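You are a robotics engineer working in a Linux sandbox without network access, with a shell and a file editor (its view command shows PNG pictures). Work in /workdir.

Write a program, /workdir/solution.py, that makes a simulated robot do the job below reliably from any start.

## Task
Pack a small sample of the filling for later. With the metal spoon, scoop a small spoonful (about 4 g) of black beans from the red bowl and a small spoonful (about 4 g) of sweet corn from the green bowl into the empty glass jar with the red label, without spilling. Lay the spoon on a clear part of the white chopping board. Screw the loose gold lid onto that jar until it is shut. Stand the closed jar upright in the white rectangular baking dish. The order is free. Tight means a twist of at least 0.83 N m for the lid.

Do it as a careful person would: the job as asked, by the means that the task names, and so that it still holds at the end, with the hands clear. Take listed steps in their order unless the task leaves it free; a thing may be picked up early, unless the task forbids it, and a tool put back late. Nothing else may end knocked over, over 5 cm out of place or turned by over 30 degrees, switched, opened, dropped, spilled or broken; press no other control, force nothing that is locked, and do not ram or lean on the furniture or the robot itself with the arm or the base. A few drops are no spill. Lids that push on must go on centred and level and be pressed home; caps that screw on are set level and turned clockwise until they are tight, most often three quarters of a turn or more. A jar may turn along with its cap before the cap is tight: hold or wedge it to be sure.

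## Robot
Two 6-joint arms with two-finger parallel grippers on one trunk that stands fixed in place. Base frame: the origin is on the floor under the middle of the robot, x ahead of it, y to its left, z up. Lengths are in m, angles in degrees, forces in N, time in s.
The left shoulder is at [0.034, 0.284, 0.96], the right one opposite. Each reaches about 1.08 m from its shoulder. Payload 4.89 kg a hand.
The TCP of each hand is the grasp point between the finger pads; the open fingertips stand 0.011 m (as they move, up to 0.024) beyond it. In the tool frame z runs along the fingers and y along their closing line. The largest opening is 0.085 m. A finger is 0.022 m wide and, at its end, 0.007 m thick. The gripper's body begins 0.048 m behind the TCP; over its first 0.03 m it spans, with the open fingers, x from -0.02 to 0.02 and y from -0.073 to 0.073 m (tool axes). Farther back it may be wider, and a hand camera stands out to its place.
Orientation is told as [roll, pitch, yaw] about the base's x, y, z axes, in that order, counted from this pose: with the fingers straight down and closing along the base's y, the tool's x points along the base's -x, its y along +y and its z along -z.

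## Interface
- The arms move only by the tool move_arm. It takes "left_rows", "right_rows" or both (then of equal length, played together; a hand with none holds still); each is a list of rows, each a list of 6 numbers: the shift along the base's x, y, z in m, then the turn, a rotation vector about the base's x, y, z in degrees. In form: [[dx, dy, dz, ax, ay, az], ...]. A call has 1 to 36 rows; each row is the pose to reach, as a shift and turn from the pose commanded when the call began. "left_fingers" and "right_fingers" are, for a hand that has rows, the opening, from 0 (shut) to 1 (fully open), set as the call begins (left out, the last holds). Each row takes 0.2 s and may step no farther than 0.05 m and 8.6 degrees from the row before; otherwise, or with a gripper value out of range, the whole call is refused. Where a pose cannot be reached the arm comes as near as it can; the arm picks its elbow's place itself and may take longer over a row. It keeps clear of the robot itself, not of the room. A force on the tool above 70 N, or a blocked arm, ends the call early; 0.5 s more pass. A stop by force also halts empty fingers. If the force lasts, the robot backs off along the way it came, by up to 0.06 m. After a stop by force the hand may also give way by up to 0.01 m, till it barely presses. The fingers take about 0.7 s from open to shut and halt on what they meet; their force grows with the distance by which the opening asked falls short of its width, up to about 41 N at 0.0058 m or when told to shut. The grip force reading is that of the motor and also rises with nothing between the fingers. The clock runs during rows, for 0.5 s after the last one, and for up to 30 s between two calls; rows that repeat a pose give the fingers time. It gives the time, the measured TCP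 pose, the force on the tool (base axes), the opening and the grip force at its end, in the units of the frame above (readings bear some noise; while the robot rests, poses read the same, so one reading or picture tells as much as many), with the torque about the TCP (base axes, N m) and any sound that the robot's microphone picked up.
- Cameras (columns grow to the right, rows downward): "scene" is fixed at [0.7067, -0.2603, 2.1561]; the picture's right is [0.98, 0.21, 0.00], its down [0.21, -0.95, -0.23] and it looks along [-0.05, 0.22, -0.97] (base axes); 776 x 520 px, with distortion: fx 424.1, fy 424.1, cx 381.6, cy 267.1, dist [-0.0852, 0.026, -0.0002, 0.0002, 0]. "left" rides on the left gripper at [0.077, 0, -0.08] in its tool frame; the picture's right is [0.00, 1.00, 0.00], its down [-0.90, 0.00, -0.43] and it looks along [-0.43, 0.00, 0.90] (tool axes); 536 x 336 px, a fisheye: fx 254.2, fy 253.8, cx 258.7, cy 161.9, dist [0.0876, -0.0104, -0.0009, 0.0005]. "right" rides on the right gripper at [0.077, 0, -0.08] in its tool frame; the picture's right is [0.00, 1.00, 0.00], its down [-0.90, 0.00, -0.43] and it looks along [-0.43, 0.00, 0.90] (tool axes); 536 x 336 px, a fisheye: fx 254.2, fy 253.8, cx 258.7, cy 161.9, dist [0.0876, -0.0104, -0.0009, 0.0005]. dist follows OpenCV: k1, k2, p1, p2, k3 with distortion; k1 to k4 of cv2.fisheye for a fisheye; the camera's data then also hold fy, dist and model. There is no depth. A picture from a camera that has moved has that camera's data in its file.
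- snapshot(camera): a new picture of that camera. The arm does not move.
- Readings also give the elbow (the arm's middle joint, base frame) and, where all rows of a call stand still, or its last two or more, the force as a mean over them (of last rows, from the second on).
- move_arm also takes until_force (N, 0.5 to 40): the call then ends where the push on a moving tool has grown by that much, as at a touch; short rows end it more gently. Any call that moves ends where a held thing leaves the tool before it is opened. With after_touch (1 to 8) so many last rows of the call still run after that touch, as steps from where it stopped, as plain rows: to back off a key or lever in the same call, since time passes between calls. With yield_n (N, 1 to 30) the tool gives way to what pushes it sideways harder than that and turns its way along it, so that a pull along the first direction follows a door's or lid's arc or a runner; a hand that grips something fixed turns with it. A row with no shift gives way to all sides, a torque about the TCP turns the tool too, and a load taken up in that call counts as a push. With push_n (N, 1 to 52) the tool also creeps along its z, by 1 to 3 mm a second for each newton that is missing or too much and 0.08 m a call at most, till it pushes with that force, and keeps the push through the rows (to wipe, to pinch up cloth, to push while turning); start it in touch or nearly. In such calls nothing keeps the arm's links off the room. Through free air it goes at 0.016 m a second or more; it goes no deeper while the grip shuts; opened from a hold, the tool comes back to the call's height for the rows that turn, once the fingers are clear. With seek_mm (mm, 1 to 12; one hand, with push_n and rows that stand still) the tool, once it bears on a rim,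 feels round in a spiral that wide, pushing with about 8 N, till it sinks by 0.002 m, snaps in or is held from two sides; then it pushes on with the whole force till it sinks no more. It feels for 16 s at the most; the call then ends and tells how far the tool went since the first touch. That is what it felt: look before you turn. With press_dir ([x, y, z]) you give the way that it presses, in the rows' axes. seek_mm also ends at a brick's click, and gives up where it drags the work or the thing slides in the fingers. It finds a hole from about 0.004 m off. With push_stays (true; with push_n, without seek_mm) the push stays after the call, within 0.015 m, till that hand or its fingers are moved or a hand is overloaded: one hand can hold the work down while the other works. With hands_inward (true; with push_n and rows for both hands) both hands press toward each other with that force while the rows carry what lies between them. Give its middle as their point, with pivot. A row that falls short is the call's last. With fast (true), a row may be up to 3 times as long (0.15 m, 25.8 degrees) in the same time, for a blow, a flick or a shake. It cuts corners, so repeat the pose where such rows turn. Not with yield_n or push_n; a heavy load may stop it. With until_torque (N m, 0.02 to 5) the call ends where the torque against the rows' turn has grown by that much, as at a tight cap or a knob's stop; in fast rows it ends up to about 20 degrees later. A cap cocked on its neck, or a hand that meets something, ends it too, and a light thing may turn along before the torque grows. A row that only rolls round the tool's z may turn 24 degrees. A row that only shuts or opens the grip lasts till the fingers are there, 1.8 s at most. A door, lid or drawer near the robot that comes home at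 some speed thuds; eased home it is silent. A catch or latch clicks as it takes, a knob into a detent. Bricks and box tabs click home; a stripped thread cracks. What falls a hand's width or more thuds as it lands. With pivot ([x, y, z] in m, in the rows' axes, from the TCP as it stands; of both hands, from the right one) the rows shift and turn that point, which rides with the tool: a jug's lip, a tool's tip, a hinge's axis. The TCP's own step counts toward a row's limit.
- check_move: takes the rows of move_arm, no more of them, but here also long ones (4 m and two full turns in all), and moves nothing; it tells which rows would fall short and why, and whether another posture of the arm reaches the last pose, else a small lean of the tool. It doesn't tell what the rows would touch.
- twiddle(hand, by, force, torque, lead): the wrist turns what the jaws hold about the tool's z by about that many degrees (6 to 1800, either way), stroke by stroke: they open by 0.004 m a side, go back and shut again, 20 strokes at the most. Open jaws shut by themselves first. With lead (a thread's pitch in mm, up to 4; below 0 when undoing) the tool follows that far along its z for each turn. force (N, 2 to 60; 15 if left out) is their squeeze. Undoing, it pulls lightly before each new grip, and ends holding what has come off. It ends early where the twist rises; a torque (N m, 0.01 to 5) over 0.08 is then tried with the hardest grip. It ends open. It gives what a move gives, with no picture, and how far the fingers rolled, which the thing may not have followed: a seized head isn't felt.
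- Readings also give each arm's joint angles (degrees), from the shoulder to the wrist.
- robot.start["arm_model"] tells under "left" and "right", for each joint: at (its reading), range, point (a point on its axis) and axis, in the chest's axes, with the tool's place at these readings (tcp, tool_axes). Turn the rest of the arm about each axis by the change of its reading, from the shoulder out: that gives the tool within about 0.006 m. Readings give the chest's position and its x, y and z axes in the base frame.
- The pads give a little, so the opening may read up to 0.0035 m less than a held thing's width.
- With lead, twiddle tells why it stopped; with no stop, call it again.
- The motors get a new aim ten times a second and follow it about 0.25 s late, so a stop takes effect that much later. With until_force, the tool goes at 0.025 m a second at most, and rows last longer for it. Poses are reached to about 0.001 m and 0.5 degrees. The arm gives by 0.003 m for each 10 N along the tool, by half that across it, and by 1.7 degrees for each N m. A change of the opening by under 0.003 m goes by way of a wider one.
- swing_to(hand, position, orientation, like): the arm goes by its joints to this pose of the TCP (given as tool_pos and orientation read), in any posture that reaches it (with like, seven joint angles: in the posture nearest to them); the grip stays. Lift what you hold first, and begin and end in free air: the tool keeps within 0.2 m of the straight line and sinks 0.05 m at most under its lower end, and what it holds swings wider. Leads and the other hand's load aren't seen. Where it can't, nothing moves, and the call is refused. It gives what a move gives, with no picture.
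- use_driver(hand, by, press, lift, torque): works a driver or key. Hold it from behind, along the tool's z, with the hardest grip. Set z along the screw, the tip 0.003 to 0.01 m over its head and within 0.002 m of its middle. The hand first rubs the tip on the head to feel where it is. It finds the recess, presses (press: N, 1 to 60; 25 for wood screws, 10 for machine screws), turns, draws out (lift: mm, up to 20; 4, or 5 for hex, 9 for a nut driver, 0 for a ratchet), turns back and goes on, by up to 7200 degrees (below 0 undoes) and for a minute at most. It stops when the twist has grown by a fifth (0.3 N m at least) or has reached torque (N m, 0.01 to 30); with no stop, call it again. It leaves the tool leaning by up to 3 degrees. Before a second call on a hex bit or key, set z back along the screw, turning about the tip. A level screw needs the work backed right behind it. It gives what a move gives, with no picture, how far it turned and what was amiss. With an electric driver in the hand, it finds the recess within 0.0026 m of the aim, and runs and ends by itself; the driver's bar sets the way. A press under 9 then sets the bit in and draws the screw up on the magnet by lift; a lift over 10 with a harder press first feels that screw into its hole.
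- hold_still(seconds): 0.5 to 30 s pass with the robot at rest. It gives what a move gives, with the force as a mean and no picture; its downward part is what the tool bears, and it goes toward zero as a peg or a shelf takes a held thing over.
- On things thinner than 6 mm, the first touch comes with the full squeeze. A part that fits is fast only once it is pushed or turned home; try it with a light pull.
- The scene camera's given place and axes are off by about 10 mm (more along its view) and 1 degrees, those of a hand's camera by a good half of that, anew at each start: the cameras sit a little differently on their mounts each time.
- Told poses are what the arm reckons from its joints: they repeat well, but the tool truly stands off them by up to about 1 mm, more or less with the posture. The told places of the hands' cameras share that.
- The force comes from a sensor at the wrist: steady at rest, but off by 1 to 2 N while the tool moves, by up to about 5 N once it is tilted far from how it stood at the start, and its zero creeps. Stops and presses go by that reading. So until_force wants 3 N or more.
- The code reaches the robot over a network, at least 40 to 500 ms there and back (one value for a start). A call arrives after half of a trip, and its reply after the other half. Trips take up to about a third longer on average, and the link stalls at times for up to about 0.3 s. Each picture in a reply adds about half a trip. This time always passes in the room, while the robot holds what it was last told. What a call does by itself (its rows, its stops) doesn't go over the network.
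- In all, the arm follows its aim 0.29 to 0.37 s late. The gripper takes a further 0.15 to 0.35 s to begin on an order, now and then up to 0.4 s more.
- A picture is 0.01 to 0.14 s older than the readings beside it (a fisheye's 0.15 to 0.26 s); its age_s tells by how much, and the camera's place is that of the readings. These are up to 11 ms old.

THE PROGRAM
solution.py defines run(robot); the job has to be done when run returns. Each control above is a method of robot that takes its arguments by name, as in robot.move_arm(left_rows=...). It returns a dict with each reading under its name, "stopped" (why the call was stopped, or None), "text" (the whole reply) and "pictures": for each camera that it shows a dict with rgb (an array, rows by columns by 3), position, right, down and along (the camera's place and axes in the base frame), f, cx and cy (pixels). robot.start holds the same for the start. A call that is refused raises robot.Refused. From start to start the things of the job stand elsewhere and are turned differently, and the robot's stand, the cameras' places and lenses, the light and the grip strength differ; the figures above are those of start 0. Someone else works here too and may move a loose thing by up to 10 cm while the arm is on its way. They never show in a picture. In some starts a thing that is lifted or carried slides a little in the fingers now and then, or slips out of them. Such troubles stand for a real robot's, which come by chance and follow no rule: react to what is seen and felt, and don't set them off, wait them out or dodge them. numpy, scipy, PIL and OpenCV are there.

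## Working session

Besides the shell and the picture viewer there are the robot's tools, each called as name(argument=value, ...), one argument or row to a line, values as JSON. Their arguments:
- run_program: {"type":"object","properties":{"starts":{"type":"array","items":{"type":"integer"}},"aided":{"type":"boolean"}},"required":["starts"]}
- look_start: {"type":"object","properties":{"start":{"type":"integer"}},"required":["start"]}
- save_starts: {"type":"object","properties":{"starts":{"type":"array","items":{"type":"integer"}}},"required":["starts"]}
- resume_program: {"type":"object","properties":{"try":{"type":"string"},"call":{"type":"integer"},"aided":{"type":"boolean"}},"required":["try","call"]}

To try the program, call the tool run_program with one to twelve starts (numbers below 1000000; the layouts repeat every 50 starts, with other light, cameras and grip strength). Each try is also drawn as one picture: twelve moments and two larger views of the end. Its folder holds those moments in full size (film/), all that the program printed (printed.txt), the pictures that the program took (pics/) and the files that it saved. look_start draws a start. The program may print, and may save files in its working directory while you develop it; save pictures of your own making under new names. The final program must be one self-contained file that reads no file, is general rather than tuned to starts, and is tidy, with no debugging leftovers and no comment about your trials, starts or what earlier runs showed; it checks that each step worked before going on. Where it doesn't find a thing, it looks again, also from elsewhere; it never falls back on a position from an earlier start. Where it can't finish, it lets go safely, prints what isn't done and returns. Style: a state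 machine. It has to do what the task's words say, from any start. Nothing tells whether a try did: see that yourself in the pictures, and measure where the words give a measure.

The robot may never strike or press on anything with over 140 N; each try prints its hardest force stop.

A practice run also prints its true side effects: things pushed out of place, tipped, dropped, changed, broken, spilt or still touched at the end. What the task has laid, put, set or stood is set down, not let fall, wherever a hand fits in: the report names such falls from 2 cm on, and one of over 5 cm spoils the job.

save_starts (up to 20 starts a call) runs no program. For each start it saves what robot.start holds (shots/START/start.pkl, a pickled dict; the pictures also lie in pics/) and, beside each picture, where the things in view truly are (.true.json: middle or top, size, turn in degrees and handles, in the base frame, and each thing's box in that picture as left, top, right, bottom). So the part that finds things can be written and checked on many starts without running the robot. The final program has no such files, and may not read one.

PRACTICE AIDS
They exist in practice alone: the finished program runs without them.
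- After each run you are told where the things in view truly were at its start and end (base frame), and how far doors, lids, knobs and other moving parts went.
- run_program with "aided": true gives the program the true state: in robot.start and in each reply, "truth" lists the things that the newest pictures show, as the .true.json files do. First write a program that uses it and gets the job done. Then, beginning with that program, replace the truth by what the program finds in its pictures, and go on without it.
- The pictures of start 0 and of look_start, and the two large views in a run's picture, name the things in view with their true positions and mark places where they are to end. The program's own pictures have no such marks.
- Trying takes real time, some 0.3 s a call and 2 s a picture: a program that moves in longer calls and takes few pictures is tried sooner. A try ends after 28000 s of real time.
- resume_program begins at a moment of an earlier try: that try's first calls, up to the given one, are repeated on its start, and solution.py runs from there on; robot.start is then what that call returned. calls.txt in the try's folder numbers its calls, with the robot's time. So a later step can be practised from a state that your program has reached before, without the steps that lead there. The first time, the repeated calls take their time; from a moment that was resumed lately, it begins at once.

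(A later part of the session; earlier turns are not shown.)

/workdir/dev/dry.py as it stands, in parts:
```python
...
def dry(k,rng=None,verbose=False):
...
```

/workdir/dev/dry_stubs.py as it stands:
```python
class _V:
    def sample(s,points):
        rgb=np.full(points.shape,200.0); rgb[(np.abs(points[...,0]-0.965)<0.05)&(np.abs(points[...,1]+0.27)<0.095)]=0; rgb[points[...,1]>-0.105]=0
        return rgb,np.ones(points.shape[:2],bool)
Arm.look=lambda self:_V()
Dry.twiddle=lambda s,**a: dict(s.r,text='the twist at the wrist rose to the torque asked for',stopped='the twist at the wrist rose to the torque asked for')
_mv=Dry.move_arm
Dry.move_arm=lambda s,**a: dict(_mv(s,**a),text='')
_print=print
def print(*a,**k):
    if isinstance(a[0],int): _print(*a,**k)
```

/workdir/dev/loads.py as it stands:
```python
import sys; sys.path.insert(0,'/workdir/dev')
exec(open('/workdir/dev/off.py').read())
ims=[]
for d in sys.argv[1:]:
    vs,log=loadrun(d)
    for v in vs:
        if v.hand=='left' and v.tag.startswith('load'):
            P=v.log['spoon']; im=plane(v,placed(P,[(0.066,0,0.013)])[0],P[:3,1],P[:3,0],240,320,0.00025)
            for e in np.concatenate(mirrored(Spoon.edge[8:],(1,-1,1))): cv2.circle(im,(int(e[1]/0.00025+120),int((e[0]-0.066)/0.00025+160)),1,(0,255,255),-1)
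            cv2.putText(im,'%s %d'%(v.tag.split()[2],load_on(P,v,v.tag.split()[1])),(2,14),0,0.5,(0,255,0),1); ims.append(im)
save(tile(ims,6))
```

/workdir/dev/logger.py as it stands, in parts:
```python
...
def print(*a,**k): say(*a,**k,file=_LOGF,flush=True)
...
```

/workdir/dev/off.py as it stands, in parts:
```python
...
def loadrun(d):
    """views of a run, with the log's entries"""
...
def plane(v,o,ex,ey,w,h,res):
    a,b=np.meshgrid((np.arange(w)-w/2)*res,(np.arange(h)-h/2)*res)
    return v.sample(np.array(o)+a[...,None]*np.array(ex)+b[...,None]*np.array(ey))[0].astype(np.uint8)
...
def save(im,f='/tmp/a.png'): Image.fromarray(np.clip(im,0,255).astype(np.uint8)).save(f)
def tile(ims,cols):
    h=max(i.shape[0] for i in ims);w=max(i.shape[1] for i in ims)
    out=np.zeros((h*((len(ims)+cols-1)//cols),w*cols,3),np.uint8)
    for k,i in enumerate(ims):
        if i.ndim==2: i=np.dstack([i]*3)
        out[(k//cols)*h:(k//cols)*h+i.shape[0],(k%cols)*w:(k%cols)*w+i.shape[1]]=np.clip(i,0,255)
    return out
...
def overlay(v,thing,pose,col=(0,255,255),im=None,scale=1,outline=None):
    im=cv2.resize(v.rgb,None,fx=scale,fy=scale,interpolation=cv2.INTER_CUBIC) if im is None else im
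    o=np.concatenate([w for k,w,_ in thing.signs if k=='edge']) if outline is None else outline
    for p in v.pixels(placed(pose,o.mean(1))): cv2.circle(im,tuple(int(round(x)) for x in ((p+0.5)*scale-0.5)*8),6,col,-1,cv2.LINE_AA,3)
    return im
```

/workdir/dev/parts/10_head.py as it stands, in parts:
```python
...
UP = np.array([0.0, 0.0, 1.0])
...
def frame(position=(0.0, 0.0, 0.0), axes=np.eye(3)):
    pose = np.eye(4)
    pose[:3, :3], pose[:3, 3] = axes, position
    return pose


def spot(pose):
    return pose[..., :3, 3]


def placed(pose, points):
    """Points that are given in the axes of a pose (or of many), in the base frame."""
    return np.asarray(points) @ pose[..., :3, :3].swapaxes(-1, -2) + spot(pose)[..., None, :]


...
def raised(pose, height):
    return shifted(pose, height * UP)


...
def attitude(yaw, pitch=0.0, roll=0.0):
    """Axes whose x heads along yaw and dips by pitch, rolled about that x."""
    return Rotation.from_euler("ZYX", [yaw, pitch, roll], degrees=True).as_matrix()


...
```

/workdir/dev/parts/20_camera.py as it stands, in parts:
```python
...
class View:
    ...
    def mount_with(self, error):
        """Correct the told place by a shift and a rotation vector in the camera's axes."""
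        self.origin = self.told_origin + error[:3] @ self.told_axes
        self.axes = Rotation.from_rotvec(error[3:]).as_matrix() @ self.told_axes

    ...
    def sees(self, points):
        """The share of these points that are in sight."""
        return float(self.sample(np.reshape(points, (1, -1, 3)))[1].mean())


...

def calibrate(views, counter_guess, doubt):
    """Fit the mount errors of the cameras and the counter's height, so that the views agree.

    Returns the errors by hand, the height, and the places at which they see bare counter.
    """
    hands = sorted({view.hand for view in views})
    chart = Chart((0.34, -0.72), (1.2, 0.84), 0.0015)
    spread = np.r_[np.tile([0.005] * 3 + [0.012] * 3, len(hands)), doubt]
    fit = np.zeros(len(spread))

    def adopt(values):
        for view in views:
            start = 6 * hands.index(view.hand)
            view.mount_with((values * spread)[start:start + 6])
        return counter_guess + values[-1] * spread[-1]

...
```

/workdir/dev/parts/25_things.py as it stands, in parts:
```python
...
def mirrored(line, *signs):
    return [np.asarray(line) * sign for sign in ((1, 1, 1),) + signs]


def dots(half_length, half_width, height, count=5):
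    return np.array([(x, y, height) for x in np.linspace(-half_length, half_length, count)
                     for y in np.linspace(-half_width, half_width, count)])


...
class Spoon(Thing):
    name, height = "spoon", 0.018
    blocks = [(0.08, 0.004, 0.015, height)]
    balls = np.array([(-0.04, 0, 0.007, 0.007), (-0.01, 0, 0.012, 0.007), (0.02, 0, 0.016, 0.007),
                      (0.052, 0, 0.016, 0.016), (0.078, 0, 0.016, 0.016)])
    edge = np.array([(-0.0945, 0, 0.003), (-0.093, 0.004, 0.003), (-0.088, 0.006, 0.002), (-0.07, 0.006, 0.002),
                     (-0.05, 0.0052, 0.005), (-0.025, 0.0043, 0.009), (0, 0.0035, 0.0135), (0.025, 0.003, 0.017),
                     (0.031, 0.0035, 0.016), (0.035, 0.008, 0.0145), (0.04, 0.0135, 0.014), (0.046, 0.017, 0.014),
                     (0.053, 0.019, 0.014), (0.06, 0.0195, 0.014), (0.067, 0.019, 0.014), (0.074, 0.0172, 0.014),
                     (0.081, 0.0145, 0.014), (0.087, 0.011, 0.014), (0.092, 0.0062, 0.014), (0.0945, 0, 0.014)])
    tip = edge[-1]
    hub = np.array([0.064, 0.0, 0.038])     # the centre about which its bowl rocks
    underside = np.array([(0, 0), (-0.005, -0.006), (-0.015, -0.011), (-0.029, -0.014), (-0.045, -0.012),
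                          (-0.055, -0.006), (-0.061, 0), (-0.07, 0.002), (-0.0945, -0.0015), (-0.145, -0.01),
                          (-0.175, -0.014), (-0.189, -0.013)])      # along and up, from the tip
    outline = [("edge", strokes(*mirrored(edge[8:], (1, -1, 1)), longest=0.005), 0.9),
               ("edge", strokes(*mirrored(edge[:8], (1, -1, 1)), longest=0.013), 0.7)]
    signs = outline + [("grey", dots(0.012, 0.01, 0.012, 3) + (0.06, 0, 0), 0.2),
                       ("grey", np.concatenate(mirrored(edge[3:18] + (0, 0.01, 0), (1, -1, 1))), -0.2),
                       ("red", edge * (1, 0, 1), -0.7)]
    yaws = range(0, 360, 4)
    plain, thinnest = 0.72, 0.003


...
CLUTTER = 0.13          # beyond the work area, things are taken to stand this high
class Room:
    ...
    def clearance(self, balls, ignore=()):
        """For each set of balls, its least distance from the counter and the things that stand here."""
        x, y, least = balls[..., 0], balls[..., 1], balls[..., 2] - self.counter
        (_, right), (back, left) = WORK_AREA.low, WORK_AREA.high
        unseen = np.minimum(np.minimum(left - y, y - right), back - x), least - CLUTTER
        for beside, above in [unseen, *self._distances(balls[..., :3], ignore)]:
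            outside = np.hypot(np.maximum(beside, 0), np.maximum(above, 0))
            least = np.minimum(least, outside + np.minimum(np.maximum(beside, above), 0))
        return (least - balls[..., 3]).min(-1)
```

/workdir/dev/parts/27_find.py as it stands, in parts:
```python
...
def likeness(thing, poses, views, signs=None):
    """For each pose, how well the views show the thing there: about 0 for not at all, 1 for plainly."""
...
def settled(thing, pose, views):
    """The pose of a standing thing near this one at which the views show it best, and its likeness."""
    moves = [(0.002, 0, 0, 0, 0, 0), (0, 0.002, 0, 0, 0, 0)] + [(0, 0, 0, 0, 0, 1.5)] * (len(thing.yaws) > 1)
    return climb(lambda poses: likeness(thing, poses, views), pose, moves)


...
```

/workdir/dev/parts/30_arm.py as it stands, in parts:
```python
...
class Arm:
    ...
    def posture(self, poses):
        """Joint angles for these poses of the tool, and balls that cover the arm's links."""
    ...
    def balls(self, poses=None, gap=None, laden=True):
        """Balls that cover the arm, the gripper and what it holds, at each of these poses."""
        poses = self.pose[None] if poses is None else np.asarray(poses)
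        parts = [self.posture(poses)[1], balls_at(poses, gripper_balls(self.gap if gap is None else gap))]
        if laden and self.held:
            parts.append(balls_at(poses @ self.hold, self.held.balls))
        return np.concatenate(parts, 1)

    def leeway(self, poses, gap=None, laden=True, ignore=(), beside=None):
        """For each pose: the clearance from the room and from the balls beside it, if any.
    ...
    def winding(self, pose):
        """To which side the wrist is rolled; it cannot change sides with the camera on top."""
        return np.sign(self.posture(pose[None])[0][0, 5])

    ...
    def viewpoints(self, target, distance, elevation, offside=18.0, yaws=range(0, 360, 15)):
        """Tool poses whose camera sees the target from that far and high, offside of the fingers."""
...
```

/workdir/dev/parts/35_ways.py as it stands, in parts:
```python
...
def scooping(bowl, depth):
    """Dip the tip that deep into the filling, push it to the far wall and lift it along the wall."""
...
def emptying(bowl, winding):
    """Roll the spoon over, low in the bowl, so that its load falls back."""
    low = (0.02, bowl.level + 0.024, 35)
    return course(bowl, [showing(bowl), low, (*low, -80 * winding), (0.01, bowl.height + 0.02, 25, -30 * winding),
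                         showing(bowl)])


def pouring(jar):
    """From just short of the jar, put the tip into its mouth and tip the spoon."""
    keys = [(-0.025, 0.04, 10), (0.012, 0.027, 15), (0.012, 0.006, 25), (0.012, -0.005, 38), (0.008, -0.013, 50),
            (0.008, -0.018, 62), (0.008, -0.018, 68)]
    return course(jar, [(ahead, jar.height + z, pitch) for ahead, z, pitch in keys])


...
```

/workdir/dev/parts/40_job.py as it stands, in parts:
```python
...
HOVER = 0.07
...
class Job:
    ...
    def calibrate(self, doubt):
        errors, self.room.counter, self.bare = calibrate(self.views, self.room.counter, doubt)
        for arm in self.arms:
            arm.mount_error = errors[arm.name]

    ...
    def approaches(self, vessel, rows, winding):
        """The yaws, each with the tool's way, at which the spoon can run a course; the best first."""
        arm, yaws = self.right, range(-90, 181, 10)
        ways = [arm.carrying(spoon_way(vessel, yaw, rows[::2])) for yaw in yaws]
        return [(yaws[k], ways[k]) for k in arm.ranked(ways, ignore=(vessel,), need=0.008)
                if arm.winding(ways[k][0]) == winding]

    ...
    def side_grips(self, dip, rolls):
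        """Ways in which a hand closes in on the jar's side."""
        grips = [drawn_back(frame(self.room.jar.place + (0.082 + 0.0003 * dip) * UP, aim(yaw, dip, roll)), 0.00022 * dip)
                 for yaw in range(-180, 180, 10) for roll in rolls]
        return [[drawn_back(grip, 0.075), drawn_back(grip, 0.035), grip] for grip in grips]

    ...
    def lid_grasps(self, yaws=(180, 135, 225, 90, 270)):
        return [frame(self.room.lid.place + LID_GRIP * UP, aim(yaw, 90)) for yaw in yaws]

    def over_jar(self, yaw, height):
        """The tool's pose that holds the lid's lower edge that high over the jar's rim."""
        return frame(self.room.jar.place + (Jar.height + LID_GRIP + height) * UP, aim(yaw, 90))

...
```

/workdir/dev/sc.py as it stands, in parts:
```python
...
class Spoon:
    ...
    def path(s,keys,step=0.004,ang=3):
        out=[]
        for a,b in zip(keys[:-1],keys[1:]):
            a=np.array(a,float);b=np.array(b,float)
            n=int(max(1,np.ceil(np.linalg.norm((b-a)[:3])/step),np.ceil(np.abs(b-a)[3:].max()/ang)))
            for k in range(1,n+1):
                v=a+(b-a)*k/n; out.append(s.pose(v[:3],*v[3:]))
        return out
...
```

run_program(
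  starts=[52,53],
  aided=true,
)

```text
start 52: the program ran to its end; ended at 306 s after 110 calls; force stops 0; side effects: none; picture: runs/015_start52/film.png
truly, at the start (base frame, m): spoon middle [0.518, 0.526, 0.919], turned -25.0 degrees; bean bowl middle [0.499, 0.377, 0.947], turned -96.0 degrees; sauce jar middle [0.636, 0.082, 0.989], turned 81.0 degrees; corn bowl middle [0.658, -0.103, 0.946], turned -93.0 degrees; chopping board top [0.91, -0.22, 0.919], turned -88.0 degrees; dish top [0.904, 0.23, 0.916], turned 169.0 degrees; lid middle [0.55, -0.25, 0.917], turned -90.0 degrees
truly, at the end (base frame, m): spoon middle [0.853, -0.163, 0.928], turned 62.0 degrees; bean bowl middle [0.499, 0.377, 0.947], turned -96.0 degrees; sauce jar middle [0.636, 0.082, 0.989], turned 81.0 degrees; corn bowl middle [0.658, -0.103, 0.946], turned -93.0 degrees; chopping board top [0.91, -0.22, 0.919], turned -88.0 degrees; dish top [0.904, 0.23, 0.916], turned 169.0 degrees; jalapeno piece middle [0.856, -0.268, 0.922], turned -93.0 degrees; jalapeno piece middle [0.862, -0.281, 0.923], turned -91.0 degrees; jalapeno piece middle [0.856, -0.26, 0.922], turned -85.0 degrees; jalapeno piece middle [0.865, -0.288, 0.922], turned -91.0 degrees; jalapeno piece middle [0.871, -0.262, 0.928], turned -113.0 degrees; jalapeno piece middle [0.865, -0.263, 0.922], turned -88.0 degrees; jalapeno piece middle [0.866, -0.246, 0.928], turned -124.0 degrees; jalapeno piece middle [0.874, -0.27, 0.926], turned -82.0 degrees; jalapeno piece middle [0.872, -0.253, 0.926], turned -78.0 degrees; jalapeno piece middle [0.883, -0.265, 0.932], turned -87.0 degrees
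Traceback (most recent call last):
  File "solution.py", line 1049, in sight
    raise Lost(thing, "is not to be seen at its place")
<run_path>.Lost: the spoon is not to be seen at its place

start 53: the program ran to its end; ended at 74 s after 26 calls; force stops 0; side effects: none; picture: runs/015_start53/film.png
truly, at the start (base frame, m): spoon middle [0.573, 0.405, 0.919], turned 3.0 degrees; bean bowl middle [0.551, 0.199, 0.947], turned 18.0 degrees; sauce jar middle [0.576, 0.054, 0.989], turned 47.0 degrees; corn bowl middle [0.674, -0.201, 0.946], turned 29.0 degrees; chopping board top [0.91, -0.27, 0.919], turned -88.0 degrees; dish top [0.944, 0.211, 0.916], turned -158.0 degrees; lid middle [0.55, -0.3, 0.917], turned -90.0 degrees
truly, at the end (base frame, m): spoon middle [0.573, 0.405, 0.919], turned 3.0 degrees; bean bowl middle [0.551, 0.199, 0.947], turned 18.0 degrees; sauce jar middle [0.576, 0.054, 0.989], turned 47.0 degrees; corn bowl middle [0.674, -0.201, 0.946], turned 29.0 degrees; chopping board top [0.91, -0.27, 0.919], turned -88.0 degrees; dish top [0.944, 0.211, 0.916], turned -158.0 degrees; lid middle [0.55, -0.3, 0.917], turned -90.0 degrees; jalapeno piece middle [0.856, -0.31, 0.922], turned -85.0 degrees; jalapeno piece middle [0.856, -0.318, 0.922], turned -93.0 degrees; jalapeno piece middle [0.861, -0.326, 0.921], turned -91.0 degrees; jalapeno piece middle [0.866, -0.296, 0.928], turned -124.0 degrees; jalapeno piece middle [0.862, -0.33, 0.923], turned -91.0 degrees; jalapeno piece middle [0.865, -0.313, 0.922], turned -89.0 degrees; jalapeno piece middle [0.867, -0.294, 0.922], turned -90.0 degrees; jalapeno piece middle [0.865, -0.338, 0.922], turned -91.0 degrees; jalapeno piece middle [0.872, -0.311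, 0.928], turned -113.0 degrees
Traceback (most recent call last):
  File "solution.py", line 779, in best
    raise OutOfReach(f"the {self.name} hand finds no pose with room enough")
<run_path>.OutOfReach: the left hand finds no pose with room enough
```

```bash
cd /workdir; ls runs/015_start52; for s in 52 53; do f=$(find runs/015_start$s -name log.txt); grep -E '^load' $f; sed -n '/== lay_spoon/,$p' $f | cut -c1-330; done
```

```text
calls.txt
film
film.png
log.pkl
log.txt
pics
printed.txt
solution.py
load bean bowl 0.004 341 [0.99 0.   0.07] [ 1.3 -4.1 -6.8]
load bean bowl 0.006 409 [ 1.   -0.03  0.1 ] [ 1.2 -4.6 -6.6]
load bean bowl 0.007 404 [ 1.03 -0.03  0.07] [ 1.1 -4.4 -7.1]
load bean bowl 0.00601 325 [ 1.04 -0.05  0.07] [ 0.9 -4.6 -6.9]
load corn bowl 0.005 708 [ 0.57 -0.6   0.12] [-0.9 -2.3 -5.9]
load corn bowl 0.0061 551 [ 0.58 -0.61  0.09] [-0.9 -2.2 -6. ]
== lay_spoon t=282 call=100
  286 locate board True views [41] best 1.14 rest 1.14 0.87 0.75 [ 0.9101 -0.2022] 92 err [ 0.1 17.8]
  305 locate spoon False views [42] best 0.67 rest 0.67 0.44 0.43 
Traceback (most recent call last):
  File "solution.py", line 1482, in run
    LOG['arm_model']=robot.start['arm_model']; _run(robot)
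                                               ~~~~^^^^^^^
  File "solution.py", line 1394, in run
    job.run(job.survey)
    ~~~~~~~^^^^^^^^^^^^
  File "solution.py", line 1017, in run
    state = state()
  File "solution.py", line 1430, in g
    r=f(self,*a,**k)
  File "solution.py", line 1261, in lay_spoon
    self.sight(spoon, [self.view_from(arm, spoon.place, 0.25, 60, 0)], board.height)
    ~~~~~~~~~~^^^^^^^^^^^^^^^^^^^^^^^^^^^^^^^^^^^^^^^^^^^^^^^^^^^^^^^^^^^^^^^^^^^^^^
  File "solution.py", line 1049, in sight
    raise Lost(thing, "is not to be seen at its place")
<run_path>.Lost: the spoon is not to be seen at its place

end t=305
```

```bash
cd /workdir; head -20 runs/015_start53/log.txt | cut -c1-200; python3 dev/loads.py runs/015_start52; cp /tmp/a.png /tmp/b.png; cat > /tmp/t14.py <<'EOF'
import sys; sys.path.insert(0,'/workdir/dev')
exec(open('/workdir/dev/off.py').read())
vs,log=loadrun('runs/015_start52'); sp=Spoon()
v=vs[-1]; P=v.log['belief']['spoon']; p,s=settled(sp,P,[v]); print(spot(P),spot(p),s,[round(float(likeness(sp,p[None],[v],[(a,b,1)])[0]),2) for a,b,c in sp.signs])
ims=[overlay(v,sp,p),vs[-2].rgb]+[v.rgb for v in vs if v.tag=='in jar']
save(np.vstack([tile(ims,2)[:,:1072], np.array(Image.open('/tmp/b.png').resize((1072,238)))]))
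EOF
python3 /tmp/t14.py
```

```text
== survey t=0 call=0
  calibrated from 0.9000 to 0.9098 1930 [ 2.6  7.5  5.7 -8.7 -4.2 -1.3] [-0.3 -4.2 -1.5 -1.9  1.5  3.8]
  39 locate board True views [8, 9] best 1.11 rest 0.78 0.67 0.62 [ 0.9112 -0.249 ] 92 err [ 1.2 21. ]
  39 locate dish True views [8, 9] best 1.11 rest 0.46 0.41 0.39 [0.9447 0.2118] 22 err [0.7 0.8]
  39 locate bean bowl True views [8, 9] best 1.34 rest 0.43 0.41 0.30 [0.5532 0.1998] 0 err [2.2 0.8]
  39 locate corn bowl True views [8, 9] best 1.31 rest 0.54 0.53 0.52 [ 0.676 -0.201] 0 err [2. 0.]
  39 locate jar True views [8, 9] best 0.86 rest 0.34 0.33 0.31 [0.5782 0.054 ] 0 err [2.3 0. ]
  39 locate lid True views [8, 9] best 0.95 rest 0.49 0.42 0.34 [ 0.5502 -0.303 ] 0 err [ 0.2 -3. ]
  39 locate spoon True views [8, 9] best 1.01 rest 0.95 0.65 0.55 [0.8189 0.8043] 1 err [245.9 399.3]
== feel_counter t=39 call=16
  62 stop [move_arm] stopped in row 11 (left hand): the force on the tool changed by as muc L [0.6368 0.2969 0.9337] [ 1.  -1.3  0.8] R [ 0.6202 -0.2398  1.17  ] [ 1.3 -0.2  0.3]
  72 stop [move_arm] stopped in row 11 (right hand): the force on the tool changed by as mu L [0.6372 0.2975 1.0402] [ 0.5 -0.3  0.5] R [ 0.6366 -0.3031  0.9337] [0.1 0.2 1.2]
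  calibrated from 0.9097 to 0.9097 2082 [ 2.6  6.6  5.8 -6.9 -4.2 -1.1] [-0.4 -4.5 -1.4 -1.2  1.2  3.6]
== pick_spoon t=74 call=26
Traceback (most recent call last):
  File "solution.py", line 1017, in run
    state = state()
  File "solution.py", line 1430, in g
    r=f(self,*a,**k)
  File "solution.py", line 1146, in pick_spoon
[ 0.8585 -0.1591  0.9189] [ 0.8534 -0.1629  0.9189] 0.6691256735019288 [0.45, 0.48, 0.66, 1.0, 0.0]
```

View /tmp/a.png

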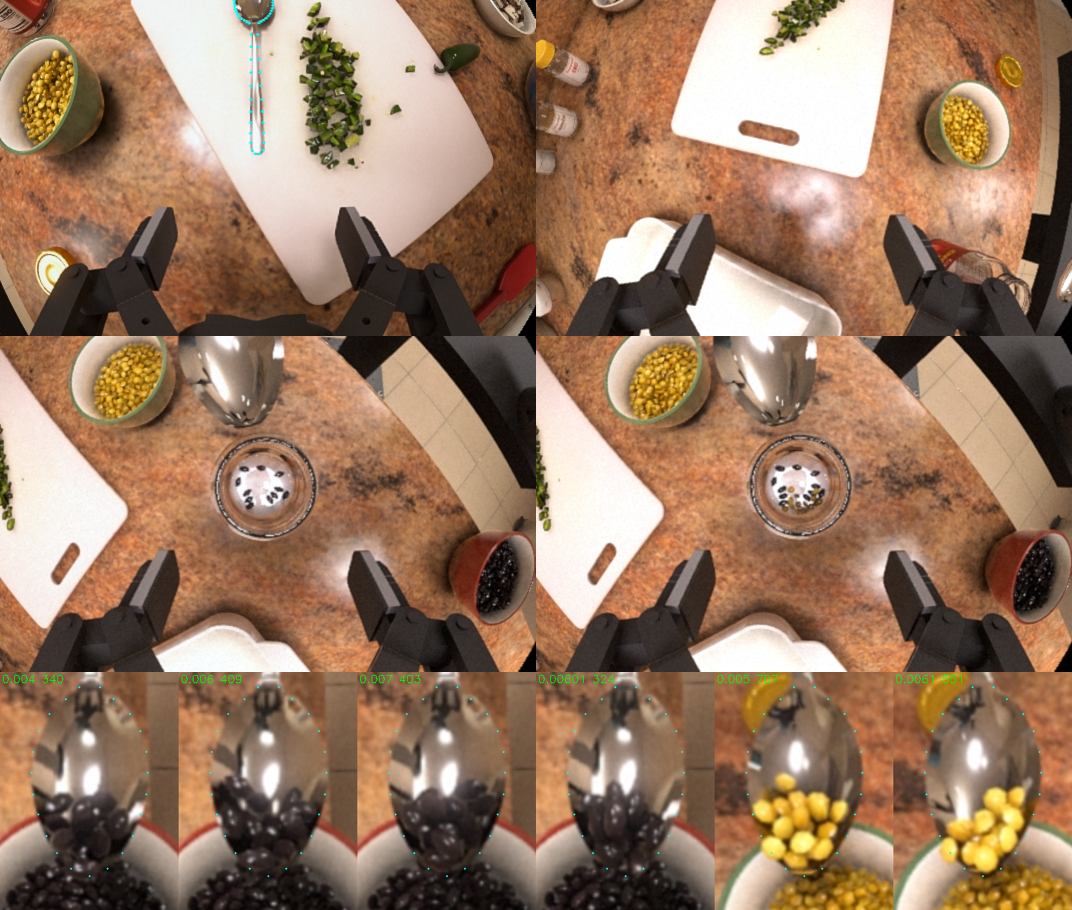

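```bash
cd /workdir; cat > /tmp/t14.py <<'EOF'
import sys; sys.path.insert(0,'/workdir/dev')
exec(open('/workdir/dev/off.py').read())
vs,log=loadrun('runs/015_start53'); sp=Spoon()
for v in vs: v.mount_with(log['events'][-1]['arms'][v.hand=='right'][0])
ims=[]
for P in (frame((0.8189,0.8043,0.91),attitude(1)),frame((0.573,0.405,0.91),attitude(3))):
    p,s=settled(sp,P,vs); print(s,[round(float(likeness(sp,p[None],vs,[(a,b,1)])[0]),2) for a,b,c in sp.signs+[('white',sp.signs[2][1],1),('grey',sp.edge[2:8]*(1,0,1),1)]])
    ims+=[plane(v,spot(p)+UP*0.01,p[:3,0],-p[:3,1],260,110,0.001) for v in vs if v.sees(spot(p))][:3]
save(tile(ims,3))
EOF
python3 /tmp/t14.py; cat > /tmp/t13.py <<'EOF'
exec(open('/workdir/dev/dry.py').read().split("if __name__")[0]); P=_print
for k in (10,19):
  job=dry(k); jar=job.room.jar; lid=job.room.lid; P(jar.place,lid.place,job.room.beans.place,job.room.corn.place)
  for C in job.arms:
    H=C.partner
    turning=[job.over_jar(yaw,-0.01) for yaw in range(60,301,30)]
    P(C.name,C.leeway(turning,ignore=(jar,)), C.posture(np.array(turning))[0][:,5].round())
    P([C.leeway([raised(g,HOVER),raised(g,0.006)],ignore=(lid,)).min().round(3) for g in job.lid_grasps()])
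    ways=job.side_grips(20,(180,)); sw=C.balls(turning,gap=0.069).reshape(-1,4)-(0,0,0,0.012)
    P([(k*10-180,float(H.leeway(w,ignore=(jar,),gap=0.085).min().round(3)),float(H.leeway(w,ignore=(jar,),gap=0.085,beside=sw).min().round(3))) for k,w in enumerate(ways) if H.leeway(w,ignore=(jar,),gap=0.085).min()>-0.01])
job=dry(7); b=job.room.corn; R=job.right; L=job.left; jar=job.room.jar
P(b.place,jar.place, spot(R.pose), spot(job.left.pose),R.winding(R.pose))
for w in (1,-1):
    rows=np.concatenate([scooping(b,0.008),emptying(b,w)])
    A=job.approaches(b,rows,w); P(w,'jar',sorted(y for y,_ in job.approaches(jar,pouring(jar),w)),'bowl',sorted(y for y,_ in A))
    for yaw,way in A[:3]:
        posts=L.viewpoints(placed(way[0]@R.hold,[(0.07,0,0.012)])[0],0.14,56,18,[yaw+180+o for o in(0,-20,20,-40,40,-60,60,-80,80)])
        sw=R.balls(way[::2]).reshape(-1,4)
        P('   ',yaw,L.leeway(posts).round(3),L.leeway(posts,beside=sw).round(3))
EOF
python3 /tmp/t13.py | grep -v survey
```

```text
1.0125646166132256 [0.44, 0.66, 0.95, 0.16, 0.0, 0.9, 0.01]
0.9931122421432272 [0.55, 0.54, 0.7, 0.12, 0.0, 0.13, 0.65]
[0.646 0.152 0.91 ] [ 0.6  -0.3   0.91] [0.595 0.359 0.91 ] [ 0.697 -0.122  0.91 ]
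left [0.1288 0.1288 0.1288 0.1288 0.1288 0.1288 0.1288 0.1288 0.0908] [-107.  -77.  -47.  -17.   13.   43.   73.  103.  133.]
[np.float64(-0.245), np.float64(-0.245), np.float64(-0.245), np.float64(-0.245), np.float64(-0.245)]
[(-40, 0.022, 0.008), (-30, 0.023, 0.007), (-20, 0.024, 0.008), (-10, 0.024, 0.008), (0, 0.024, 0.007), (10, 0.022, 0.008), (20, 0.02, 0.008), (30, 0.019, 0.007), (40, 0.019, 0.008), (50, 0.02, 0.008), (60, 0.022, 0.007), (70, 0.024, 0.008), (80, 0.024, 0.008), (90, 0.016, 0.007), (100, 0.006, 0.006), (110, 0.014, 0.008), (120, 0.024, 0.007), (130, 0.011, 0.008)]
right [0.0291 0.0291 0.0291 0.0291 0.0291 0.0291 0.0291 0.0291 0.0291] [155. 125.  95.  65.  35.   5. -25. -55. -85.]
[np.float64(0.016), np.float64(0.016), np.float64(0.016), np.float64(0.016), np.float64(0.016)]
[(-140, 0.015, 0.008), (-130, 0.024, 0.008), (-120, 0.024, 0.007), (-110, 0.024, 0.008), (-100, 0.002, 0.002), (-50, 0.01, 0.008), (-40, 0.024, 0.008), (-30, 0.021, 0.007), (-20, 0.02, 0.008), (-10, 0.019, 0.008), (0, 0.02, 0.007), (10, 0.022, 0.008), (20, 0.024, 0.008), (30, 0.024, 0.007), (40, 0.024, 0.008), (50, 0.022, 0.008), (60, 0.023, 0.007), (70, 0.024, -0.029), (80, 0.024, -0.059), (90, 0.016, -0.056)]
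[0.73  0.046 0.91 ] [ 0.6  -0.3   0.91] [0.582 0.128 0.91 ] [ 0.728 -0.184  0.91 ]
left [0.0701 0.0701 0.0701 0.0701 0.0701 0.0701 0.0701 0.0701 0.0701] [-101.  -71.  -41.  -11.   19.   49.   79.  109.  139.]
[np.float64(-0.245), np.float64(-0.245), np.float64(-0.245), np.float64(-0.245), np.float64(-0.245)]
[(0, -0.001, -0.001), (10, 0.02, 0.008), (20, 0.019, 0.008), (30, 0.019, 0.007), (40, 0.02, 0.008), (50, 0.016, 0.008), (60, 0.02, 0.007), (70, 0.002, 0.002), (110, 0.005, 0.005), (120, 0.019, 0.007)]
right [0.0318 0.0318 0.0318 0.0318 0.0318 0.0318 0.0318 0.0318 0.0318] [145. 115.  85.  55.  25.  -5. -35. -65. -95.]
[np.float64(0.016), np.float64(0.016), np.float64(0.016), np.float64(0.016), np.float64(0.016)]
[(-120, 0.0, 0.0), (-110, 0.024, 0.008), (-100, 0.024, 0.008), (-90, 0.022, 0.007), (-80, 0.023, 0.008), (-70, 0.024, 0.008), (-60, 0.004, 0.004), (40, -0.005, -0.005), (50, 0.022, 0.008), (60, 0.024, -0.006)]
[ 0.715 -0.345  0.91 ] [ 0.537 -0.19   0.91 ] [ 0.537  -0.3965  1.1323] [ 0.537  -0.1486  1.095 ] 1.0
1 jar [20, 30, 40, 50, 60, 70, 80, 90, 100, 110, 120, 130] bowl []
-1 jar [-80, -70, -60, -50, -40, -30, -20, -10, 0] bowl [-90, -80]
    -90 [-0.245 -0.245 -0.245 -0.245 -0.245 -0.245 -0.245  0.005 -0.245] [-0.245 -0.245 -0.245 -0.245 -0.245 -0.245 -0.245 -0.062 -0.245]
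    -80 [-0.245 -0.245 -0.245 -0.245 -0.245 -0.245 -0.245 -0.245 -0.245] [-0.245 -0.245 -0.245 -0.245 -0.245 -0.245 -0.245 -0.245 -0.245]
```

View /tmp/a.png

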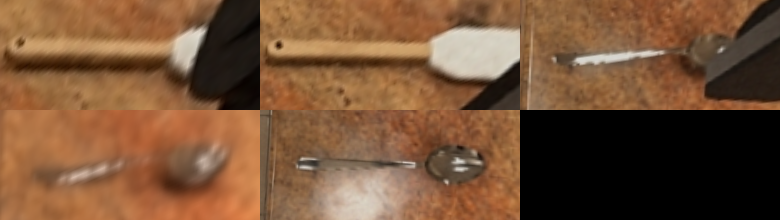

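```bash
cd /workdir; python3 - <<'EOF'
s=open('dev/parts/25_things.py').read()
s=s.replace("unseen = np.minimum(np.minimum(left - y, y - right), back - x), least - CLUTTER","unseen = np.maximum(np.minimum(np.minimum(left - y, y - right), back - x), front - x), least - CLUTTER")
s=s.replace("(_, right), (back, left) =","(front, right), (back, left) =")
a=s.index('    signs = outline + [("grey"'); b=s.index("    yaws = range(0, 360, 4)")
s=s[:a]+'''    hollow = dots(0.012, 0.01, 0.012, 3) + (0.06, 0, 0)
    signs = outline + [("grey", hollow, 0.2), ("white", hollow, -0.3), ("grey", edge[2:8] * (1, 0, 1), 0.15),
                       ("grey", np.concatenate(mirrored(edge[3:18] + (0, 0.01, 0), (1, -1, 1))), -0.15),
                       ("red", edge * (1, 0, 1), -0.7)]
'''+s[b:]
open('dev/parts/25_things.py','w').write(s)
s=open('dev/parts/20_camera.py').read()
s=s.replace("def calibrate(views, counter_guess, doubt):","def calibrate(views, counter_guess):").replace("len(hands)), doubt]","len(hands)), 0.03]")
open('dev/parts/20_camera.py','w').write(s)
EOF
sed -n 1,400p dev/parts/40_job.py | sed -n '1,12p'; sed -i 's/        if n==.board.: T=T@frame((-0.02,0,0))/&/' /tmp/t10.py; python3 /tmp/t10.py spoon
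```

```text
# ---------------------------------------------------------------- the job

USUAL_COUNTER = 0.9
# Where the left hand looks at the counter from: x, y, height, yaw, dip.  The right hand mirrors it.
TOUR = [(0.58, 0.42, 0.33, 180, 90), (0.62, 0.36, 0.27, 270, 60), (0.78, 0.32, 0.31, 290, 55),
        (0.62, 0.24, 0.27, 80, 72)]
HOVER = 0.07
LID_GRIP = 0.0225
TIGHT = 1.05


class Job:
  spoon survey     0.99/0.74 0.98/0.53 0.97/0.61 0.92/0.59 1.10/0.53 0.90/0.55 1.08/0.78 0.98/0.75 0.95/0.60 1.12/0.91 0.85/0.61 1.14/0.62 | err 2.0 3.2 0.6 5.5 2.5 1.4 3.9 2.0 3.8 1.8 0.5 2.6
  spoon spoon      1.20/0.53 1.05/0.51 0.97/0.43 1.02/0.52 1.10/0.50 1.00/0.53 1.10/0.60 1.12/0.50 0.91/0.54 1.06/0.46 0.98/0.44 1.22/0.65 | err 1.4 2.4 0.8 5.6 1.9 0.5 4.1 2.7 2.6 1.9 0.2 3.0
  spoon spoon near 1.19/0.66 1.05/0.51 1.05/0.53 1.13/0.55 1.29/0.54 1.13/0.60 0.90/0.46 1.20/0.42 1.12/0.55 1.16/0.47 1.08/0.61 -0.04/1.30 | err 0.8 2.0 0.5 3.6 2.2 0.5 2.9 2.8 4.6 2.0 0.6 0.0
```

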